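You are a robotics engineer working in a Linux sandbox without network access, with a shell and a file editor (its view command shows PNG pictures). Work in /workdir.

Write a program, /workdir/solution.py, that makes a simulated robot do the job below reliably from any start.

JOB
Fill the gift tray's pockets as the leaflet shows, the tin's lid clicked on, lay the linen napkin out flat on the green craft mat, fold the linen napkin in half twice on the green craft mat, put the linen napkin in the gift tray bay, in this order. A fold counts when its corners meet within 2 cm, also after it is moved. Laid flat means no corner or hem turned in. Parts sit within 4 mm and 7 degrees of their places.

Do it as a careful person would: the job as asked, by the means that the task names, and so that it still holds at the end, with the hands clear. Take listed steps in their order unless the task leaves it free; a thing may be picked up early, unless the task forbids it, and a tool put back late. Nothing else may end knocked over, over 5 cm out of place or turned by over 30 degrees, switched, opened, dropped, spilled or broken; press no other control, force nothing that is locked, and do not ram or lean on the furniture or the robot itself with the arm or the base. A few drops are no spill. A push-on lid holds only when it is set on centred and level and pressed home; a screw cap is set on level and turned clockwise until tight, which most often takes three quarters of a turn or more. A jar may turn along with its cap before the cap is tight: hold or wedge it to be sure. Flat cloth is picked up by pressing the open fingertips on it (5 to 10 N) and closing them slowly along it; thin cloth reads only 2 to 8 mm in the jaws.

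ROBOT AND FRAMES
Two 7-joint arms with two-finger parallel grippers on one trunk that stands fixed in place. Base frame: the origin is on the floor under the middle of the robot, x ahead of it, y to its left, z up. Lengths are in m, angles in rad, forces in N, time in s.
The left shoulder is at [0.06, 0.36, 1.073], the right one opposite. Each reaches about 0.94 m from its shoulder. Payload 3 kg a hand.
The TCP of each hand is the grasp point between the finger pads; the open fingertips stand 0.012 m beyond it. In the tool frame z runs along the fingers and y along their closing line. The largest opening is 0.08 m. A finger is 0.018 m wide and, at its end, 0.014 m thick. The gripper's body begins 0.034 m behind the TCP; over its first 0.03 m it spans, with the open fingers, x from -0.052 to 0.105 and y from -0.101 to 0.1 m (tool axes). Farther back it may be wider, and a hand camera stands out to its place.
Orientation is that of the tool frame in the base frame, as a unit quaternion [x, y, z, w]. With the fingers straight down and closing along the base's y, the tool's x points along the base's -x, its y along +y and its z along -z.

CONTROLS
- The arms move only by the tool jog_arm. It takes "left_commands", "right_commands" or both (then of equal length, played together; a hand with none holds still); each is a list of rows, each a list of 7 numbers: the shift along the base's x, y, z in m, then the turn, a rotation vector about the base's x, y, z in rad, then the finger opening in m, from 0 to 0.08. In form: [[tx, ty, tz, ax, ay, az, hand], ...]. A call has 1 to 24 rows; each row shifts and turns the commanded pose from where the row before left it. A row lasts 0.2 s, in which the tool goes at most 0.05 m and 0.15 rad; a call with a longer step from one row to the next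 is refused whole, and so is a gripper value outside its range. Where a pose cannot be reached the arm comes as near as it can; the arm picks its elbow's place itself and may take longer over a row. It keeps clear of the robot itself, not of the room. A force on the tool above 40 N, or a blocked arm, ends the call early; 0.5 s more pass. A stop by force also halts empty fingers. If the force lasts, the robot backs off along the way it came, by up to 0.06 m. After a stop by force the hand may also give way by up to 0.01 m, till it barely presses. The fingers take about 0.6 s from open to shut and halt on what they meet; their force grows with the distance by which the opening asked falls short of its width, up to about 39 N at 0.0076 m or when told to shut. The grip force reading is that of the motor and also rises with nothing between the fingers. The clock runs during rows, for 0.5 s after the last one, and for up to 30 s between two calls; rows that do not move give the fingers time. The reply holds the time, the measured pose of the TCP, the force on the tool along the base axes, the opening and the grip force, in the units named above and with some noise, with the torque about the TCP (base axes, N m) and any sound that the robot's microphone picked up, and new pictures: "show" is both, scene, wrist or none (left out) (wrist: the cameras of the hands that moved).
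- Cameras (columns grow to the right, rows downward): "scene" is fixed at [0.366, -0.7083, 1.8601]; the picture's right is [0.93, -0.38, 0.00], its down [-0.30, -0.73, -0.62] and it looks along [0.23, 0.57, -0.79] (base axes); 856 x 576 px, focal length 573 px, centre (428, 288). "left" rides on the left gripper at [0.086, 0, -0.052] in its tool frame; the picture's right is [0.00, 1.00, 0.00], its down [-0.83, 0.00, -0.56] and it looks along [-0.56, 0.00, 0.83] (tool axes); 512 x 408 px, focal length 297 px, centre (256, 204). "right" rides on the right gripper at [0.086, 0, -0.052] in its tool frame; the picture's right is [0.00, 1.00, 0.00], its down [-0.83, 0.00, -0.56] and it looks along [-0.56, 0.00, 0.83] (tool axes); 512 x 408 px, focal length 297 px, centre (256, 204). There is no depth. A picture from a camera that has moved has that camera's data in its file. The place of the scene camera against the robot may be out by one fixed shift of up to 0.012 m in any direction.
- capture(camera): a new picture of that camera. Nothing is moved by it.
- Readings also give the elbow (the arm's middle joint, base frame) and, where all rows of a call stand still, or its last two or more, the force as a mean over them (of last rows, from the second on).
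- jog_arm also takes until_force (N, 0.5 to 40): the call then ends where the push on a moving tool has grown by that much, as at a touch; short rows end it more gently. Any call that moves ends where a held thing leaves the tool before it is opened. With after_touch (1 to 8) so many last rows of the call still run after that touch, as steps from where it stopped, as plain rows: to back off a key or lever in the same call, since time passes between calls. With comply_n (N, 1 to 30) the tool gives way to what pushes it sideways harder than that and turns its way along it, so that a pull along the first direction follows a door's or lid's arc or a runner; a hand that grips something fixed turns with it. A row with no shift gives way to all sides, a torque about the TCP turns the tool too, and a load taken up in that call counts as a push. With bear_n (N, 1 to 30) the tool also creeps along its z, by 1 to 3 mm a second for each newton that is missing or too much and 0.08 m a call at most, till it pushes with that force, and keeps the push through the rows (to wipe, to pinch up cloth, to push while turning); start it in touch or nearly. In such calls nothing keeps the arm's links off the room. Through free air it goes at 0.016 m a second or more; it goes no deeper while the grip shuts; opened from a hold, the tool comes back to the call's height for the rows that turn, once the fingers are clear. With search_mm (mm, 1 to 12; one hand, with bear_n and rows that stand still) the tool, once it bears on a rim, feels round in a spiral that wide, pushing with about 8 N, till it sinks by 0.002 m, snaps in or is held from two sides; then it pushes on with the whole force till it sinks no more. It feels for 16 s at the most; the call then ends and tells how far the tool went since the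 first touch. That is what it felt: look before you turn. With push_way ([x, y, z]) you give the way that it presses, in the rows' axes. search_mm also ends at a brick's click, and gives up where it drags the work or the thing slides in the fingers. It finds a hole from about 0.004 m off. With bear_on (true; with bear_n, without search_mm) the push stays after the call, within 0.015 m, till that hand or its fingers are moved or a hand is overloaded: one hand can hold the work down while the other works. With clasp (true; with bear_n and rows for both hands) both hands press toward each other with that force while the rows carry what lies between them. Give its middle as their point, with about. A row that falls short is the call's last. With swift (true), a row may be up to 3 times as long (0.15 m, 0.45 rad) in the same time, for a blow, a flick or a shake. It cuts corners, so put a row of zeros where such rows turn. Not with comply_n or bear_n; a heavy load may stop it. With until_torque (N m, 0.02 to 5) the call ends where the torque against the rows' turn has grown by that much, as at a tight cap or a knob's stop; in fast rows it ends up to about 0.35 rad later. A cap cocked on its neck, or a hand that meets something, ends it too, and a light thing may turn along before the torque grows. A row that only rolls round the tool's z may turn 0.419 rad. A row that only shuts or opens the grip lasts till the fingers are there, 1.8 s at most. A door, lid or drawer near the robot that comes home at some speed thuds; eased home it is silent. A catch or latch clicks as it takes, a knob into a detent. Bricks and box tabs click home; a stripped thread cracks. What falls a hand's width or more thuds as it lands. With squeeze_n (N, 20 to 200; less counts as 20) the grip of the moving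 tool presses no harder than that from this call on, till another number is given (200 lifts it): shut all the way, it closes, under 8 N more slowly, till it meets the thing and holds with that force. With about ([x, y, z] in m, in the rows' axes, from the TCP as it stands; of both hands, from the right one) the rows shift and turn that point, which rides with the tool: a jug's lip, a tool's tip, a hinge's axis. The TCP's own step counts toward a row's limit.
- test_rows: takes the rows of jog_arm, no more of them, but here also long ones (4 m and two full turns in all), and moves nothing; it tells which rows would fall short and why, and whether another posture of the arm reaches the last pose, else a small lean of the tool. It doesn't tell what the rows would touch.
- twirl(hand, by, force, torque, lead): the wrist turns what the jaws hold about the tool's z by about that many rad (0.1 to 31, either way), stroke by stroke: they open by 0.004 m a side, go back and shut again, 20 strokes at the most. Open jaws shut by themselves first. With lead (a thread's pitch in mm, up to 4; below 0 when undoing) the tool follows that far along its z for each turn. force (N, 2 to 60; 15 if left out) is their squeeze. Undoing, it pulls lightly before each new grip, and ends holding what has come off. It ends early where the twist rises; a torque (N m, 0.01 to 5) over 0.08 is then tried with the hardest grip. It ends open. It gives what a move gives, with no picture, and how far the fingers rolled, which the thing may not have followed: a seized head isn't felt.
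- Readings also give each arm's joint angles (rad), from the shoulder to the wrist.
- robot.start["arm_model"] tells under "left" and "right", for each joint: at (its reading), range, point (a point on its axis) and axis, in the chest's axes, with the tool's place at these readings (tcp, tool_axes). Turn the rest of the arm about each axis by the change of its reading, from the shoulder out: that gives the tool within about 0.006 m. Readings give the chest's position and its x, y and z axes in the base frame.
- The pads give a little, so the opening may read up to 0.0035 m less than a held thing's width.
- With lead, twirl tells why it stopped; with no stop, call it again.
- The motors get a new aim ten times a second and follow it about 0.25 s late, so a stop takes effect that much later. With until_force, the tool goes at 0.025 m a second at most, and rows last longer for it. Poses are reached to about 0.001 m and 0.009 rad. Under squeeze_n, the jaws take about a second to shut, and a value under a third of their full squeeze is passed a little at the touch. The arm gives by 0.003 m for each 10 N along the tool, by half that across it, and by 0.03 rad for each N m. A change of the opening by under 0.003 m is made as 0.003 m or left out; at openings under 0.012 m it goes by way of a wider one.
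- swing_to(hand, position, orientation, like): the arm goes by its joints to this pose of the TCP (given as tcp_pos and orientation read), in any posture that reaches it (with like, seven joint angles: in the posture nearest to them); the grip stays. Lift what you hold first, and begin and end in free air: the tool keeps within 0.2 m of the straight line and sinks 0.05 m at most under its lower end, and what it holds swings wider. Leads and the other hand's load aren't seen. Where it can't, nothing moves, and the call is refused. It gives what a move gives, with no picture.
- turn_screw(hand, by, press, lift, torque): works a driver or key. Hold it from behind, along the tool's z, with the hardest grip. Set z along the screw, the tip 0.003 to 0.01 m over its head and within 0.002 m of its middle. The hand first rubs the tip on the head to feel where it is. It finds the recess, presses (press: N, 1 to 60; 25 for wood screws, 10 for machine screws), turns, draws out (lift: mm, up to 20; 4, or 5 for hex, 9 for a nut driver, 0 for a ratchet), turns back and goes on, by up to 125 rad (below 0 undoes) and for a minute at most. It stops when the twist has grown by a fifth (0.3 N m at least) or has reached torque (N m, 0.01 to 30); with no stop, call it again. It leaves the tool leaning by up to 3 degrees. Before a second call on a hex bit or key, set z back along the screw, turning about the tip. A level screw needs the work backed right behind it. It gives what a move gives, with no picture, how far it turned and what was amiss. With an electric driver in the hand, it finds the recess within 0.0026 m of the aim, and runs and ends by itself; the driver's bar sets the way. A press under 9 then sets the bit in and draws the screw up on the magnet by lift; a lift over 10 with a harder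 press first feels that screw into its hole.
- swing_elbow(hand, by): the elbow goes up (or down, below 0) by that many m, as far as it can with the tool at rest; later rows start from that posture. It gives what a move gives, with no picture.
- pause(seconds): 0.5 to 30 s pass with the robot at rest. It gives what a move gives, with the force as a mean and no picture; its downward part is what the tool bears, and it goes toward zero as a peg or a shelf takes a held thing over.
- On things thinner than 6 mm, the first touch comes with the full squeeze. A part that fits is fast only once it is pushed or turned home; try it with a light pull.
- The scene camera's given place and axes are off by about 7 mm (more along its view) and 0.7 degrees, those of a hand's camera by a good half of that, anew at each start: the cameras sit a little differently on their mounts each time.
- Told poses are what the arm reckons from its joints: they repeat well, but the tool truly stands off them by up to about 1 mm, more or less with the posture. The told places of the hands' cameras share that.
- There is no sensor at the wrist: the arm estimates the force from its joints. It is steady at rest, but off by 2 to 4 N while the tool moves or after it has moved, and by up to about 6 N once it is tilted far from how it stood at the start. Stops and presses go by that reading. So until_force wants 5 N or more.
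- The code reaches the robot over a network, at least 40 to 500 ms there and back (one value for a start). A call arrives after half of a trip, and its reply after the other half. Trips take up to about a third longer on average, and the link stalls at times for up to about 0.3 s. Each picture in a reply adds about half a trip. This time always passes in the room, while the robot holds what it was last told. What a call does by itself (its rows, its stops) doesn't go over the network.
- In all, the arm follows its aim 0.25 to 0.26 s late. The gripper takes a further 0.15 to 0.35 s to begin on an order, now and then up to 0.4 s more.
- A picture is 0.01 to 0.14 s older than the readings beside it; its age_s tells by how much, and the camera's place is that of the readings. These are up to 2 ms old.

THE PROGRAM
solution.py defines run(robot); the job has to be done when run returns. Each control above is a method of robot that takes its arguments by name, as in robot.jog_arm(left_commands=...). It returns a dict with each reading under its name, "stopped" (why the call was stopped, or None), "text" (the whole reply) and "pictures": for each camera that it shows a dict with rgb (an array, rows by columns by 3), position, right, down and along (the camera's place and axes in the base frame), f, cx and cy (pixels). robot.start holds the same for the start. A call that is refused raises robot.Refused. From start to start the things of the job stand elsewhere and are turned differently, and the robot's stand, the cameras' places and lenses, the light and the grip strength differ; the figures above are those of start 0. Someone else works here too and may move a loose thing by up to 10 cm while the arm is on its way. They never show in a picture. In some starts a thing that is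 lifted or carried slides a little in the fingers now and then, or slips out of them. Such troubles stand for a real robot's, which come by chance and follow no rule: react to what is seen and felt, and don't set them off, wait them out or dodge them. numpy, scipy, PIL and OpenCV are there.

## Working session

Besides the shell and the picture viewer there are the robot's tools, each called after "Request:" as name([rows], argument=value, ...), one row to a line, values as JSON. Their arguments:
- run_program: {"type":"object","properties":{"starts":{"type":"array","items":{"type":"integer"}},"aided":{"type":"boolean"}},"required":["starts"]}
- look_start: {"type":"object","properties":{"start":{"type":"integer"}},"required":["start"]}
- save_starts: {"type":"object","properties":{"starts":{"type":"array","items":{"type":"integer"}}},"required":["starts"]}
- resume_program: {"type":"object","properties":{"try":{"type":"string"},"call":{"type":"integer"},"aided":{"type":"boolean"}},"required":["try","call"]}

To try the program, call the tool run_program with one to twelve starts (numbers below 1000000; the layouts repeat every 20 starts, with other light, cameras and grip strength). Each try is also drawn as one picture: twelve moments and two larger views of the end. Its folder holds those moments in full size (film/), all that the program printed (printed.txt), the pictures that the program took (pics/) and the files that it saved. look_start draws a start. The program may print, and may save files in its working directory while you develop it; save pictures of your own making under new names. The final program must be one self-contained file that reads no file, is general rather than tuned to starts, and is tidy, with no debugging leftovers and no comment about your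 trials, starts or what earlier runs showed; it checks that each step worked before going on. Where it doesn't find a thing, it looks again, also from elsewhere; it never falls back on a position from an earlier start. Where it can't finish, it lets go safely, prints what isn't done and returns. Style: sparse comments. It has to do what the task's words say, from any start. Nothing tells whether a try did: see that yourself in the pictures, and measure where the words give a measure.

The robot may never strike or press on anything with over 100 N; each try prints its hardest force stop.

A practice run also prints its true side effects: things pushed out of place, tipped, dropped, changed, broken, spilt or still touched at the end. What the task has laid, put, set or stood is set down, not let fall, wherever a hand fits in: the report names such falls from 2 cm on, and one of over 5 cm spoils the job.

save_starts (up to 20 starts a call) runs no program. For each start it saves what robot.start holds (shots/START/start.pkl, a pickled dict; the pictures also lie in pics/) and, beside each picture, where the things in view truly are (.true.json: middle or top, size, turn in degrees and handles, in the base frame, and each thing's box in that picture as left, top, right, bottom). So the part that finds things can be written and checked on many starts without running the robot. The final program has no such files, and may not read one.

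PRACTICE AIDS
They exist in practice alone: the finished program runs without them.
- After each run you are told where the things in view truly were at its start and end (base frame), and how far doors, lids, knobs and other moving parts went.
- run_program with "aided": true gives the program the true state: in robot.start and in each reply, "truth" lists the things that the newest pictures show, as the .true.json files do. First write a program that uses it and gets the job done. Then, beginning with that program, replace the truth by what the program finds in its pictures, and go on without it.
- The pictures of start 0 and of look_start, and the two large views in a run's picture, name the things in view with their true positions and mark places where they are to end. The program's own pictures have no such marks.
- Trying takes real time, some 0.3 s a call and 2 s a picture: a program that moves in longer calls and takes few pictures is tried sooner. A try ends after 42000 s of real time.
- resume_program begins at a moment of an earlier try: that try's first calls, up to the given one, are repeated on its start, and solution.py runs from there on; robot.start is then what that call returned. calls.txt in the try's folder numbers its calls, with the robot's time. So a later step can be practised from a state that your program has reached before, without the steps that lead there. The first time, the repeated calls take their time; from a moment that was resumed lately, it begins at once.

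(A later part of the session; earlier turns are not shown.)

View /workdir/runs/053_start65/film.png

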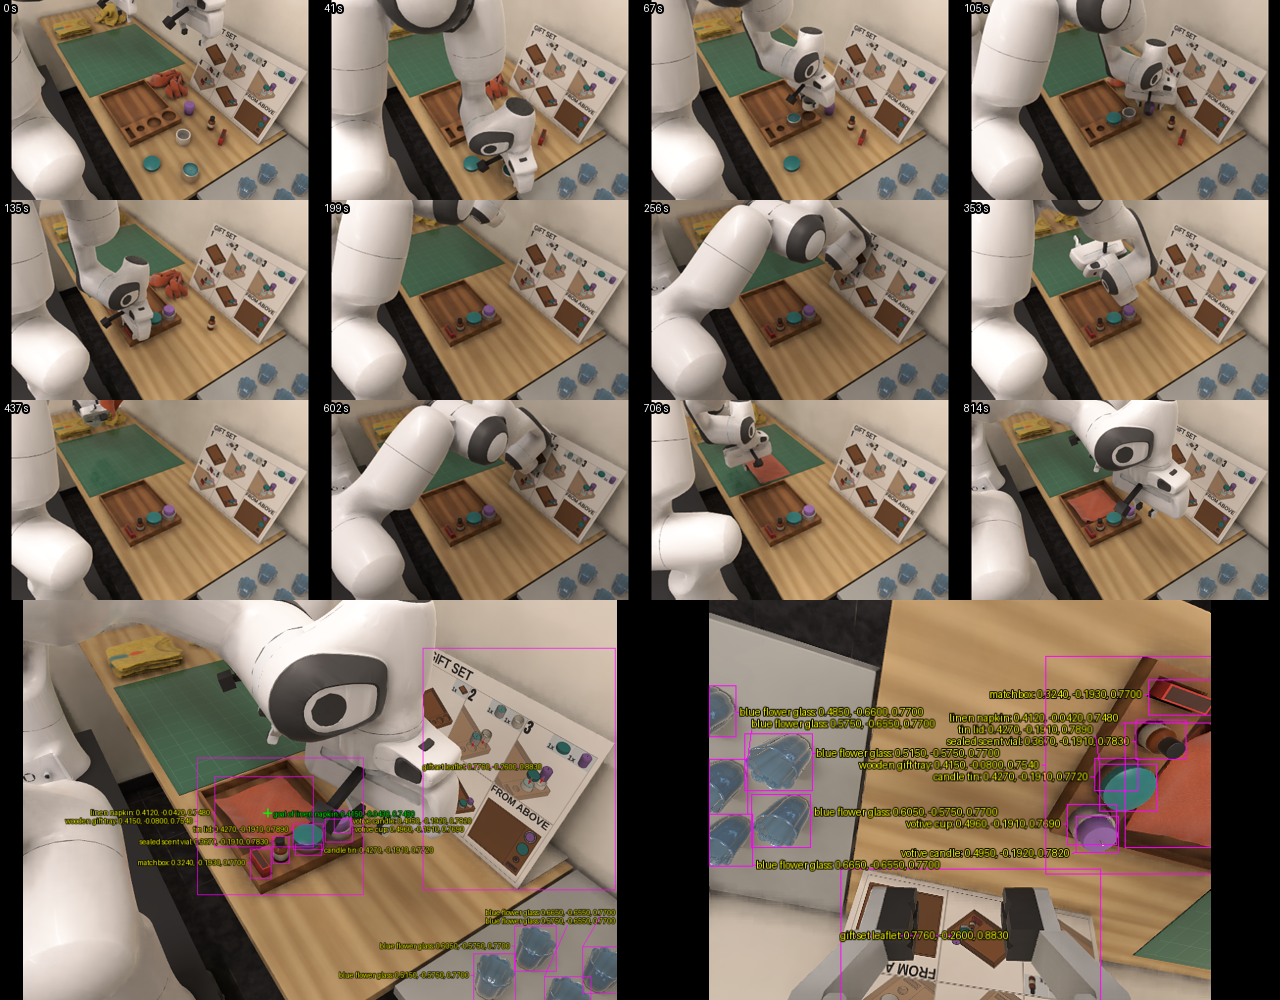

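```bash
cd /workdir; cat src/tray.py
```

```text
# ---------------------------------------------------------------- filling the tray

CRUISE = 0.815
SEATS = {TIN: (None, RIM, FLOOR), CUP: (None, RIM, FLOOR), MATCHBOX: (None, RIM, FLOOR), VIAL: (None, RIM, FLOOR),
         LID: (TIN, FLOOR + 0.04, FLOOR + 0.031), CANDLE: (CUP, FLOOR + 0.034, FLOOR + 0.005)}
BESIDE = 0.0025 * np.array([[(0, 0), (1, 0), (-1, 0), (0, 1), (0, -1)], [(0, 0), (2, 0), (-2, 0), (1, 1), (1, -1)], [(-1, 1), (-1, -1), (0, 2), (0, -2), (3, 0)]])


def clearance(points, pos, rot, opening):
    """How far the tops of standing things are from the gripper's fingers and body."""
    x, y, z = rot.inv().apply(points - pos).T
    y = np.abs(y)
    boxes = [(np.abs(x) - 0.011, y - opening / 2 - 0.014 - 0.3 * np.clip(0.005 - z, 0, 0.04), z - TIPS),
             (np.abs(x) - 0.036, y - 0.101, z + 0.034), (np.abs(x - 0.0265) - 0.0785, y - 0.05, z + 0.034)]
    return min((norm(np.maximum(b, 0), axis=0) + np.minimum(np.max(b, axis=0), 0)).min() for b in map(np.array, boxes))


class Packer:
    """The right hand's work on the tray."""

    def __init__(self, rig):
        self.rig, self.rim, self.wood, self.brown = rig, None, None, None
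        self.loose, self.seated, self.clutter, self.source = {}, {}, np.zeros((0, 3)), None
        self.clicked = False

    @property
    def tray(self):
        return Frame(self.rim[:2], self.rim[5], TRAY)

    # ------------------------------------------------------------ looking

    def view_at(self, hand, pos, yaw, lean=None):
        rig = self.rig
        while lean is not None and not 0.24 < stretch(hand, pos, upright(yaw, lean)) < 0.68:
            pos = pos + at(heading(radial(hand, pos)), 0) * (0.01 if stretch(hand, pos, upright(yaw, lean)) < 0.4 else -0.01)
        rig.travel(*rig.route(hand, pos, yaw, lean))
        rig.untwist(hand)
        return rig.look(hand)

    def view_down(self, hand, xy, height):
        lean = np.radians(-25)
        return self.view_at(hand, viewpoint(at(xy, BENCH + height), 0.0, lean), 0.0, lean)

    def find_tray(self):
        before = [] if self.rim is None else [(self.rim[:2], 0.45)]
        for xy, height in before + [((0.48, -0.18), 0.54), ((0.5, 0.05), 0.54), ((0.5, -0.42), 0.54), ((0.6, -0.1), 0.45)]:
            view = self.view_down("right", xy, height)
            rim = locate_tray(view, self.rim)
            if rim is not None:
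                self.rim = rim
                return view
        raise Trouble("the tray was not found")

    def calibrate(self, hand, views, slack):
        """Finds how the camera really sits on the hand, from views of the tray from several sides."""
        x, share = fit(POCKETS, views, self.rim, slack, (12, 8, 5, 3, 2, 2), np.zeros(6))
        log("calibrated", hand, x, share)  #DBG
        if share < 0.7:
            raise Trouble(f"the {hand} camera's views of the tray do not agree")
        self.rig.mount[hand] = x[6:]
        self.brown = np.median(Chart(self.tray.world(BAY), 0.07, 0.004).draw(views[-1], redness(views[-1].rgb), FLOOR))
        return x[:6]

    def prepare(self):
        """Finds the tray and the parts, and calibrates both hand cameras on the tray."""
        rig = self.rig
        rig.travel(*rig.route("left", [0.45, 0.5, 1.05], 0.0))
        views = [self.find_tray()]
        for x, turn in ((0.08, 1.4), (0.03, 0.0), (0.0, -1.1)):
            xy = self.tray.world([x, ROW])
            views.append(self.view_at("right", at(xy, 0.9), radial("right", xy) + turn))
        overviews = self.overviews()
        self.rim = self.calibrate("right", views + overviews, LEVEL)
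        self.take_stock(overviews)
        rig.travel(*rig.route("right", at(self.tray.world([0.03, -0.4]), 0.95), 0.0))
        xy = self.tray.world([0.05, 0.03])
        self.calibrate("left", [self.view_at("left", at(xy, 0.92), radial("left", xy) + turn) for turn in (0.8, -0.9)]
                       + [self.view_down("left", self.tray.world([0, 0.1]), 0.42)], np.zeros(6))
        rig.travel(*rig.route("left", at(self.tray.world([0.1, 0.55]), 1.1), 0.0))

    def overviews(self):
        return [self.view_down("right", self.tray.world(xy), 0.36) for xy in ([0.09, -0.17], [0.0, -0.3])]

    def spot_parts(self, views):
        zone = Frame(self.tray.world([0.04, -0.22]), self.tray.yaw, (0.24, 0.28))
        for part in (LID, TIN, CANDLE, MATCHBOX, CUP, VIAL):
            if part not in self.loose | self.seated:
                pose = part.locate(views, self.wood, zone, self.others(part).values())
                dbg_part("stock", part, pose)  #DBG
                if pose is not None and norm(pose[:2] - self.tray.world(part.pocket)) > 0.015:
                    self.loose[part] = pose

    def take_stock(self, views):
        """Notes where the loose parts stand and what else could be in the hand's way."""
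        tray, view = self.tray, views[0]
        chart = Chart(tray.world([0.03, -0.26]), 0.09, 0.004)
        self.wood = np.median(tints(chart.draw(view, view.light, BENCH)).reshape(-1, 3), 0)
        self.loose = {}
        self.spot_parts(views)
        for xy in ([0.0, -0.48], [0.16, -0.36], [-0.04, -0.16], [0.18, -0.08]):
            if len(self.loose | self.seated) < len(PARTS):
                self.spot_parts([self.view_down("right", tray.world(xy), 0.32)])
        chart, points = Chart(tray.world([0.08, -0.25]), 0.36, 0.01), []
        for view in views:
            tint = tints(chart.draw(view, view.light, BENCH + 0.03)) - self.wood
            red_or_blue = (tint[..., 0] > 0.36) | ((tint[..., 0] < -0.3) & (tint[..., 1] < -0.38))
            xy = chart.xy[ndimage.binary_opening(red_or_blue & (chart.draw(view, view.clear, BENCH + 0.03) > 0.99))]
            points += [at(p, BENCH + 0.06) for p in xy if not tray.holds(p) and all(norm(p - o[:2]) > 0.05 for o in self.loose.values())]
        strip = np.array([[at(tray.world([x, y]), BENCH) for y in np.arange(-0.3, -0.09, 0.01)] for x in np.arange(0.15, 0.36, 0.005)])
        bench = views[0].sample(wooden(views[0], self.wood), views[0].project(strip)).mean(1)
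        edge = strip[np.flatnonzero(np.r_[1, bench] > 0.4).max().clip(0, len(strip) - 1), 0]
        log("leaflet", edge, "clutter", len(points))  #DBG
        points += [edge + at(np.array([0.5 * z, y]) @ tray.axes, z) for y in np.arange(-0.12, 0.32, 0.02) for z in np.arange(0.02, 0.2, 0.02)]
        self.clutter = np.array(points)

    def others(self, part):
        return {p: pose for p, pose in (self.loose | self.seated).items() if p is not part}

    def check_tray(self, view):
        """Follows the light tray where it has been nudged."""
        contours = [c for c, part in zip(POCKETS, (None, MATCHBOX, VIAL, TIN, CUP)) if part not in self.seated]
        rim, share = fit(contours, [view], self.rim, [0.002, 0.002, 0, 0, 0, 0.01], (6, 4, 2))
        log("tray", (rim[:6] - self.rim)[[0, 1, 5]] * 1000, round(share, 2))  #DBG
        if share < 0.18:
            raise Trouble("the tray has moved")
        if share > 0.45:
            self.rim = rim[:6]

    def refind_tray(self):
        """Follows the tray, and what sits in it, if it has been moved."""
        rim, before = self.rim, self.tray
        self.find_tray()
        log("refound", (self.rim - rim)[[0, 1, 5]] * 1000)  #DBG
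        if norm(self.rim[:2] - rim[:2]) < 0.003 and abs(wrap(self.rim[5] - rim[5])) < 0.025:
            self.rim = rim
        for pose in self.seated.values():
            pose[:2] = self.tray.world(before.local(pose))

    # ------------------------------------------------------------ moves

    def move(self, *stations, **options):
        stopped = self.rig.travel(*stations, **options)
        if stopped:
            raise Trouble(f"a move ended early: {stopped}")

    def strain(self, pos, yaw, lean, opening, obstacles):
        """How unsuitable a pose of the hand is."""
        rot = upright(yaw, lean)
        reach = [stretch("right", at(pos, z), rot) for z in (pos[2], 0.86)]
        if wrist_room("right", pos, yaw) < 0.25 or min(reach) < 0.188 or max(reach) > 0.692:
            return 1e4
        return ((max(0.018 - clearance(obstacles, pos, rot, opening), 0) / 0.005) ** 2 + (max(0.25 - min(reach), 0) / 0.03) ** 2
                + ((yaw - radial("right", pos)) / 1.6) ** 2 + (lean / 0.25) ** 2)

    def plan(self, part, pose, goal):
        """The hand's height over the part's foot, its lean, its yaws at both places and the width that it grips."""
        obstacles = np.vstack([self.clutter] + [placed(o, p.outline(p.height)) for p, o in self.others(part).items()])
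        rim = [at(self.tray.world(TRAY * s), RIM) for t in np.linspace(-1, 1, 25) for s in ((t, -1), (1, t), (-1, t))]
        yaws = np.radians(np.arange(-180, 271, 15 if part.round else 90))
        options = []
        for lean in np.radians([0, -10, 10, -20, 20, -28]):
            above = part.clear + TIPS * np.cos(lean) + 0.009 * abs(np.sin(lean))
            for side in (0,) if part.round else (0, 1):
                width, chosen = 2 * part.half[1 - side], []
                for place, gap, near in ((pose, 0.02, np.vstack([obstacles, rim])), (goal, 0.008, obstacles)):
                    turns = yaws if part.round else yaws[side::2] + wrap(place[5], np.pi)
                    chosen.append(min((self.strain(place[:3] + UP * above, yaw, lean, width + gap, near), yaw) for yaw in turns))
                options.append((chosen[0][0] + chosen[1][0] + side, above, lean, chosen[0][1], chosen[1][1], width))
        log("plan", part.name, np.array(min(options)))  #DBG
        if min(options)[0] >= 1e4:
            raise Trouble(f"the {part.name} is out of reach")
        return min(options)[1:]

    def carry(self, pos, yaw, lean, grip=None):
        """Goes over the standing things, swinging wide of the shoulder."""
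        rig = self.rig
        start, yaw0 = rig.pos("right"), rig.yaw("right")
        tilt = (upright(yaw0, lean).inv() * rig.rot("right")).as_rotvec()
        stations = []
        for t in np.arange(1, 7) / 6:
            place, turn = start + t * (pos - start), yaw0 + t * (yaw - yaw0)
            rot = upright(turn, lean) * Rot.from_rotvec(tilt * (1 - t))
            while t < 1 and stretch("right", place, rot) < 0.22:
                place = place + at(heading(radial("right", place)), 0) * 0.01
            stations.append({"right": (place, rot, grip)})
        self.move(*stations, pace=0.035)

    def in_hand(self, part, view, near):
        """The part's pose in the hand's own axes, as the view shows it, or None."""
        pos, rot = self.rig.pos("right"), self.rig.rot("right")
        pose, share = part.fit([view], pose_of(pos + rot.apply(near[0]), rot * near[1]), LOOSE, (16, 10, 5, 3, 3), held=True)
        log("in hand", part.name, share, np.degrees(pose[3:6]))  #DBG
        dbg_part("hand", part, pose)  #DBG
        return self.to_hand(pose) if share > 0.35 else None

    def to_hand(self, pose):
        back = self.rig.rot("right").inv()
        return back.apply(pose[:3] - self.rig.pos("right")), back * attitude(pose)

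    def goal(self, part):
        base, _, floor = SEATS[part]
        xy = self.tray.world(part.pocket) if base is None else self.seated[base][:2]
        return np.r_[xy, floor, 0, 0, self.rim[5] + SQUARE]

    def take(self, part):
        rig, known = self.rig, self.loose[part]
        above, lean, yaw, yaw_there, width = self.plan(part, known, self.goal(part))
        self.carry(at(known, max(CRUISE + 0.03, BENCH + above + 0.07)), yaw, lean, min(width + 0.022, OPEN))
        pose, share = part.fit([rig.look("right")], known, LEVEL, (14, 8, 4, 2))
        log("refind", part.name, share)  #DBG
        dbg_part("near", part, pose)  #DBG
        if share < 0.6:
            raise Trouble(f"the {part.name} has moved")
        rot = upright(yaw + pose[5] - known[5], lean)
        self.move({"right": (at(pose, BENCH + part.height + 0.025), rot)})
        self.move({"right": (at(pose, BENCH + above),)}, until_force=12)
        between = self.in_hand(part, rig.look("right"), self.to_hand(pose))
        if between is None or abs(between[0][1]) > 0.005:
            raise Trouble(f"the {part.name} has moved")
        self.move({"right": (None, None, 0.0)}, squeeze_n=part.squeeze)
        self.source = rig.pos("right"), rig.yaw("right"), lean
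        if abs(rig.width("right") - width) > 0.005:
            raise Trouble(f"the {part.name} was not gripped")
        foot, turn = self.to_hand(pose)
        held = foot * [1, 0, 1], turn
        shown = self.in_hand(part, rig.look("right"), held) or held
        self.move({"right": (at(pose, CRUISE + above),)}, pace=0.025)
        self.carry(at(self.goal(part), CRUISE + above), yaw_there, lean)
        return held, shown

    def slid(self, part, view, held, shown):
        """The hold as it is now: the one that was taken, changed by what the view clearly shows to have changed."""
        if self.rig.width("right") < 2 * part.half.min() - 0.005:
            raise Trouble(f"the {part.name} has slipped out")
        now, middle = self.in_hand(part, view, shown) or shown, UP * part.height / 2
        shift, turn = now[0] + now[1].apply(middle) - shown[0] - shown[1].apply(middle), now[1] * shown[1].inv()
        log("slid", shift * 1000, np.degrees(turn.as_rotvec()))  #DBG
        shift *= np.abs(shift) > [0.0055, np.inf, 0.003]
        turned = turn * held[1] if turn.magnitude() > 0.09 else held[1]
        return held[0] + held[1].apply(middle) + shift - turned.apply(middle), turned

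    def aim(self, part, held, z):
        """The hand's pose that has the held part upright over its place, with its foot at z."""
        rot, goal = self.rig.rot("right"), self.goal(part)
        pose = pose_of(np.zeros(3), rot * held[1])
        rot = Rot.from_rotvec([0, 0, 0 if part.round else wrap(goal[5] - pose[5], np.pi)]) * Rot.from_rotvec(at(-pose[3:5], 0)) * rot
        return at(goal, z) - rot.apply(held[0]), rot

    def sink(self, part, taken, shown):
        """Lowers the part into its place; where it lands on the edge, it tries beside that, then looks again from above."""
        rig, (_, mouth, floor) = self.rig, SEATS[part]
        above = rig.aim["right"]
        for asides in BESIDE:
            view = rig.look("right")
            self.check_tray(view)
            held = self.slid(part, view, taken, shown)
            pos, rot = self.aim(part, held, mouth + 0.005)
            self.move({"right": (at(pos, above[0][2]), rot)})
            for aside in asides:
                start = pos + upright(rig.yaw("right")).apply(at(aside, 0))
                self.move({"right": (start,)}, pace=0.02)
                rig.travel({"right": (start - UP * (mouth - floor + 0.011),)}, pace=0.003, until_force=12)
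                foot = rig.pos("right") + rig.rot("right").apply(held[0])
                log("landed", aside, (foot - self.goal(part)[:3]) * 1000)  #DBG
                if foot[2] < floor + 0.008 or rig.width("right") < 0.005:
                    return
                print("~" + part.name, end=" ")  #DBG
                self.move({"right": (at(rig.pos("right"), start[2]),)}, pace=0.01)
            self.move({"right": above}, pace=0.025)
        raise Trouble(f"the {part.name} does not go into its place")

    def let_go(self):
        rig = self.rig
        rig.go("right", grip=max(rig.width("right") + 0.012, 0.03))
        rig.travel({"right": (at(rig.pos("right"), max(rig.pos("right")[2], 0.88)),)}, pace=0.025)
        self.source = None

    def sits(self, part, least):
        """Whether the camera, from above the part's place, shows it there."""
        view, slack = self.rig.look("right"), [0.003, 0.003, 0, 0, 0, 0.1]
        for later, (base, _, _) in SEATS.items():
            if base in self.seated and later not in (part, *self.seated):
                pose, share = base.fit([view], self.seated[base], slack, (5, 3, 2))
                dbg_part("base %.2f" % share, base, pose)  #DBG
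                if share > 0.7:
                    self.seated[base] = pose
        pose, share = part.fit([view], self.goal(part), slack)
        log("seated", part.name, round(share, 2), (pose - self.goal(part))[[0, 1, 5]] * 1000)  #DBG
        dbg_part("seated", part, pose)  #DBG
        if share > least and norm(pose[:2] - self.goal(part)[:2]) < 0.007:
            self.seated[part] = pose
            self.loose.pop(part, None)
        return part in self.seated

    def put(self, part, taken, shown):
        rig = self.rig
        self.sink(part, taken, shown)
        if part is LID:
            rig.travel({"right": (rig.pos("right") - UP * 0.02,)}, pace=0.002, until_force=25)
        self.let_go()
        if not self.sits(part, 0.25):
            raise Trouble(f"the {part.name} is not in its place")

    def click_lid(self):
        """Presses the lid with the shut fingertips till it is heard or felt to be home."""
        rig, pose = self.rig, self.seated[TIN]
        for force, aside in ((32, 0), (39, 0), (36, 0.014), (36, -0.014)):
            xy = pose[:2] + aside * heading(rig.yaw("right"))
            rig.travel({"right": (at(xy, 0.83), upright(rig.yaw("right")), 0.0)}, {"right": (at(xy, 0.817),)})
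            rig.travel({"right": (at(xy, 0.785),)}, pace=0.002, until_force=force)
            height = rig.pos("right")[2] - TIPS - SEATS[LID][2] - LID.height
            log("pressed", height, rig.heard)  #DBG
            rig.travel({"right": (at(xy, 0.86),)})
            self.clicked = "snap" in rig.heard or (force > 32 and not aside and abs(height) < 0.001)
            if self.clicked:
                return
        raise Trouble("the lid does not click on")

    def set_back(self):
        """Returns what the fingers still hold to where it was taken."""
        rig = self.rig
        if self.source is not None and rig.width("right") > 0.005:
            pos, yaw, lean = self.source
            if norm(rig.pos("right") - pos) > 0.004:
                rig.go("right", at(rig.pos("right"), pos[2] - BENCH + CRUISE))
                self.carry(pos + UP * (CRUISE - BENCH), yaw, lean)
                rig.go("right", pos + UP * 0.02)
                rig.travel({"right": (pos - UP * 0.002,)}, pace=0.005, until_force=9)
        self.let_go()
        rig.go("right", grip=OPEN)

    def recover(self, part):
        """Frees the hand and looks afresh. A part that is nowhere on the bench may have dropped into its place."""
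        self.set_back()
        self.refind_tray()
        self.take_stock(self.overviews())
        if part not in self.loose:
            xy = self.goal(part)[:2]
            self.rig.travel(*self.rig.route("right", at(xy, 0.9), radial("right", xy) + 0.6, grip=OPEN))
            self.sits(part, 0.4)

    def fill(self):
        for part in PARTS:
            for _ in range(4):
                if part in self.seated:
                    break
                tag(part.name)  #DBG
                try:
                    if part not in self.loose:
                        raise Trouble(f"the {part.name} was not found")
                    self.put(part, *self.take(part))
                except SETBACKS as trouble:
                    print(f"Trying again: {trouble}")  #FINAL
                    log("TROUBLE", trouble); print("!", part.name, str(trouble)[45:85] if "early" in str(trouble) else str(trouble)[-14:], end="; ")  #DBG
                    self.rig.look("right")  #DBG
                    self.recover(part)
            if part not in self.seated:
                raise Trouble(f"the {part.name} could not be put in its place")
            if part is LID and not self.clicked:
                self.click_lid()
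```

```bash
cd /workdir; awk '/^## matchbox/{f=1} /^## vial/{f=0} f' runs/053_start70/log.txt | sed 's/ q\[[^]]*\]//g; s/stops so far.*hardest at/H/; s/stopped in row/row/; s/(right hand): the force on the tool//; s/; the commanded.*//' | grep -v " pic " | cut -c1-170 | head -90
```

```text
## matchbox
plan matchbox [ 3.1679  0.0334  0.1745  1.3211 -0.0057  0.053 ]
90 t127.0 w492 jog  R [0.6731, -0.2077, 0.8452] F[-2.6, 0.3, -1.5] g0.0746 0.1N
refind matchbox 0.9791666666666666
near matchbox err [0.1 1.4 0. ] true [0.672, -0.209, 0.758] [0.74, 0.776] tilt 0 -0.1
92 t128.3 w496 jog  R [0.6715, -0.2074, 0.8] F[-3.5, 0.3, -2.2] g0.0746 0.1N
93 t130.1 w501 jog {'until_force': 12} R [0.6715, -0.2072, 0.7731] F[-1.8, -0.1, -0.3] g0.0746 0.1N
in hand matchbox 1.0 [  0.0485  -0.0258 -14.2559]
hand matchbox err [-0.   1.1 -0.1] true [0.672, -0.209, 0.758] [0.74, 0.776] tilt 0 -0.3
95 t132.3 w508 jog {'squeeze_n': 20} R [0.6714, -0.2072, 0.7733] F[-1.7, 0.0, -0.4] g0.0526 20.6N
in hand matchbox 1.0 [  0.106   -0.0643 -14.0442]
hand matchbox err [-0.1  1.3 -0.1] true [0.671, -0.209, 0.758] [0.74, 0.776] tilt 0 -0.0
97 t133.9 w514 jog  R [0.6709, -0.207, 0.8477] F[-0.4, 1.5, -0.8] g0.0526 20.1N
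98 t137.2 w527 jog  R [0.3717, -0.0907, 0.8486] F[-1.9, 0.0, -1.9] g0.0526 20.5N
tray [-0.808   0.4147 12.5769] 0.68
in hand matchbox 0.75 [ -0.1077  -0.0875 -90.1995]
hand matchbox err [ 8.6 -1.7 -7.8] true [0.371, -0.091, 0.834] [0.816, 0.852] tilt 0 -0.2
slid [-7.1646 -2.2882  8.4373] [-0.039   0.0759 -0.0031]
100 t138.4 w532 jog  R [0.3652, -0.0908, 0.8484] F[-0.6, -0.1, -0.6] g0.0526 20.9N
101 t139.5 w535 jog  R [0.3648, -0.0908, 0.8131] F[-1.8, 0.5, -1.9] g0.0526 20.8N
102 t141.5 w545 jog {'until_force': 12} R [0.3641, -0.0908, 0.8009] F[-2.0, -0.1, -1.5] g0.0526 20.2N row 7  changed by as much as was asked
landed [0. 0.] [-1.3116  0.7145  8.55  ]
103 t142.6 w551 jog  R [0.3644, -0.0911, 0.813] F[-2.2, 1.6, -2.0] g0.0526 20.7N
104 t143.5 w554 jog  R [0.3638, -0.0917, 0.8135] F[-2.3, 1.3, -1.8] g0.0526 20.4N
105 t145.5 w564 jog {'until_force': 12} R [0.3639, -0.092, 0.801] F[-0.7, -0.1, -2.2] g0.0526 20.0N row 6  changed by as much as was asked
landed [0.0025 0.    ] [-1.5116 -0.4855  8.65  ]
106 t146.6 w570 jog  R [0.3635, -0.0918, 0.8132] F[-3.9, -0.5, -4.1] g0.0526 20.3N
107 t147.5 w573 jog  R [0.3673, -0.0914, 0.8133] F[-4.5, 1.3, -2.2] g0.0526 20.6N
108 t149.5 w582 jog {'until_force': 12} R [0.3677, -0.0912, 0.8007] F[-1.3, 0.5, -1.1] g0.0526 19.9N row 7  changed by as much as was asked
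landed [-0.0025  0.    ] [2.2884 0.3145 8.35  ]
109 t150.6 w587 jog  R [0.3675, -0.0917, 0.8128] F[-0.9, 1.6, -3.1] g0.0526 20.1N
110 t151.5 w590 jog  R [0.3651, -0.0892, 0.8135] F[-2.2, 0.6, -1.2] g0.0526 20.3N
111 t153.8 w601 jog {'until_force': 12} R [0.3649, -0.0889, 0.8006] F[-2.1, -0.1, -0.9] g0.0526 20.3N row 8  changed by as much as was asked
landed [0.     0.0025] [-0.5115  2.6433  8.2499]
112 t154.9 w608 jog  R [0.3651, -0.0895, 0.8128] F[-2.8, 2.5, -4.0] g0.0526 20.4N
113 t155.8 w612 jog  R [0.3659, -0.0945, 0.8135] F[-1.9, 3.2, -2.6] g0.0526 20.4N
114 t157.8 w620 jog {'until_force': 12} R [0.3657, -0.0942, 0.8006] F[-1.4, 1.0, -0.4] g0.0526 21.0N row 7  changed by as much as was asked
landed [ 0.     -0.0025] [ 0.2885 -2.6567  8.2499]
115 t158.9 w624 jog  R [0.3657, -0.0944, 0.8131] F[-2.9, -0.8, -3.2] g0.0526 20.0N
116 t160.0 w627 jog  R [0.3732, -0.0912, 0.8479] F[-0.4, 0.0, -2.2] g0.0526 19.9N
tray [-0.0189  0.2218  0.6959] 0.69
in hand matchbox 0.6363636363636364 [ -0.2826  -0.1152 -90.6122]
hand matchbox err [ 7.8  1.1 -7.5] true [0.373, -0.092, 0.834] [0.816, 0.852] tilt 1 -0.6
slid [-7.017   0.0545  7.403 ] [0.2045 0.0462 0.373 ]
118 t161.3 w633 jog  R [0.3659, -0.0923, 0.8484] F[-2.0, 3.1, -1.8] g0.0526 20.5N
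119 t162.4 w637 jog  R [0.366, -0.0923, 0.8115] F[-1.8, 1.6, -0.2] g0.0526 20.3N
120 t164.5 w649 jog {'until_force': 12} R [0.3659, -0.0916, 0.8005] F[-1.7, 1.2, -1.3] g0.0526 20.7N row 7  changed by as much as was asked
landed [0. 0.] [-0.0546 -0.0134  9.1107]
121 t165.6 w654 jog  R [0.3659, -0.0917, 0.812] F[-1.3, -1.1, -3.0] g0.0526 20.3N
122 t166.5 w657 jog  R [0.3614, -0.0918, 0.8118] F[-0.5, 0.6, -1.3] g0.0526 20.6N
123 t168.6 w668 jog {'until_force': 12} R [0.3613, -0.091, 0.8005] F[-2.0, 0.2, -2.2] g0.0526 19.8N row 7  changed by as much as was asked
landed [0.005 0.   ] [-4.6546  0.5866  9.1107]
124 t169.7 w674 jog  R [0.3607, -0.0923, 0.8123] F[-1.8, 2.2, -3.6] g0.0526 20.5N
125 t170.6 w677 jog  R [0.3703, -0.0927, 0.8123] F[-2.9, 1.0, -1.8] g0.0526 20.2N
126 t172.8 w689 jog {'until_force': 12} R [0.3707, -0.0914, 0.8002] F[-2.3, 1.6, 0.8] g0.0526 20.6N row 7  changed by as much as was asked
landed [-0.005  0.   ] [4.7453 0.2664 8.8111]
127 t173.9 w696 jog  R [0.3706, -0.0923, 0.8122] F[-2.6, 1.0, -3.2] g0.0526 20.7N
128 t174.8 w700 jog  R [0.3633, -0.0896, 0.812] F[-0.8, 0.6, -1.3] g0.0526 20.3N
129 t176.9 w712 jog {'until_force': 12} R [0.3627, -0.0893, 0.8002] F[-2.4, -1.6, -1.9] g0.0526 20.5N row 7  changed by as much as was asked
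landed [0.0025 0.0025] [-3.2547  2.3664  8.8111]
130 t178.0 w719 jog  R [0.3628, -0.0894, 0.8118] F[-1.6, 1.5, -3.3] g0.0526 20.5N
131 t178.9 w723 jog  R [0.3636, -0.0944, 0.8124] F[-1.7, 1.9, -2.1] g0.0526 20.1N
132 t180.9 w733 jog {'until_force': 12} R [0.3634, -0.0938, 0.8002] F[-1.4, 0.8, -2.5] g0.0526 20.9N H 40 N row 7  passed its limit at 40 N (the readings are from after t
landed [ 0.0025 -0.0025] [-2.5546 -2.2134  8.8107]
133 t182.0 w739 jog  R [0.3634, -0.0937, 0.8118] F[-2.1, 0.1, -2.4] g0.0526 20.4N H 40 N
134 t183.1 w745 jog  R [0.3734, -0.0907, 0.8482] F[-2.5, 2.4, -2.4] g0.0526 20.3N H 40 N
tray [-0.0627 -0.0091 -0.8818] 0.68
in hand matchbox 0.7741935483870968 [  0.3242   0.3153 -90.0068]
hand matchbox err [ 7.5 -1.6 -6.3] true [0.372, -0.091, 0.834] [0.816, 0.853] tilt 2 -0.0
slid [-5.8344 -2.3152  6.2061] [-0.1441  0.2514 -0.0335]
136 t184.3 w750 jog  R [0.3673, -0.0911, 0.8483] F[-3.4, 2.2, -2.3] g0.0526 20.6N H 40 N
137 t185.4 w755 jog  R [0.3696, -0.0883, 0.8115] F[-2.6, 0.5, -2.2] g0.0526 20.6N H 40 N
138 t187.5 w765 jog {'until_force': 12} R [0.3696, -0.0881, 0.8001] F[-2.6, 1.0, -1.4] g0.0526 20.1N H 40 N row 7  changed by as much as was asked
landed [-0.0025  0.0025] [2.7424 3.4874 9.7409]
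139 t188.6 w771 jog  R [0.3689, -0.0886, 0.8106] F[-1.0, 0.1, -2.8] g0.0526 20.8N H 40 N
140 t189.5 w774 jog  R [0.3692, -0.0944, 0.8112] F[-2.2, 0.9, -1.9] g0.0526 20.6N H 40 N
141 t191.6 w785 jog {'until_force': 12} R [0.3696, -0.0942, 0.7999] F[-1.7, 0.9, -0.2] g0.0526 20.6N H 40 N row 7  changed by as much as was asked
landed [-0.0025 -0.0025] [ 2.4369 -2.9171  9.487 ]
142 t192.7 w792 jog  R [0.3696, -0.0945, 0.8108] F[-1.7, 0.5, -2.9] g0.0526 20.2N H 40 N
143 t193.6 w796 jog  R [0.367, -0.0873, 0.8111] F[-1.7, 1.5, -2.4] g0.0526 20.6N H 40 N
144 t195.6 w807 jog {'until_force': 12} R [0.3671, -0.0866, 0.8] F[-2.5, 1.0, -0.4] g0.0526 20.4N H 40 N row 7  changed by as much as was asked
landed [0.    0.005] [-0.0631  4.6829  9.587 ]
145 t196.7 w814 jog  R [0.3669, -0.0867, 0.811] F[-1.4, 0.1, -2.6] g0.0526 20.5N H 40 N
146 t197.6 w818 jog  R [0.3665, -0.0962, 0.8117] F[-2.0, 2.3, -1.0] g0.0526 19.8N H 40 N
147 t199.6 w827 jog {'until_force': 12} R [0.3674, -0.0966, 0.8004] F[-2.7, 1.8, -1.0] g0.0526 20.0N H 40 N row 6  passed its limit at 40 N (the readings are from after t
landed [ 0.    -0.005] [ 0.3134 -5.3169 10.0001]
148 t200.7 w832 jog  R [0.3674, -0.0966, 0.8111] F[-1.4, 1.1, -1.8] g0.0526 20.0N H 40 N
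149 t201.6 w836 jog  R [0.3593, -0.0918, 0.8108] F[-0.8, 0.9, -1.4] g0.0526 20.3N H 40 N
150 t203.4 w844 jog {'until_force': 12} R [0.3595, -0.0909, 0.8001] F[-1.8, 1.4, -1.3] g0.0526 20.3N H 40 N row 6  passed its limit at 40 N (the readings are from after t
landed [0.0075 0.    ] [-7.5866  0.3831  9.7001]
```

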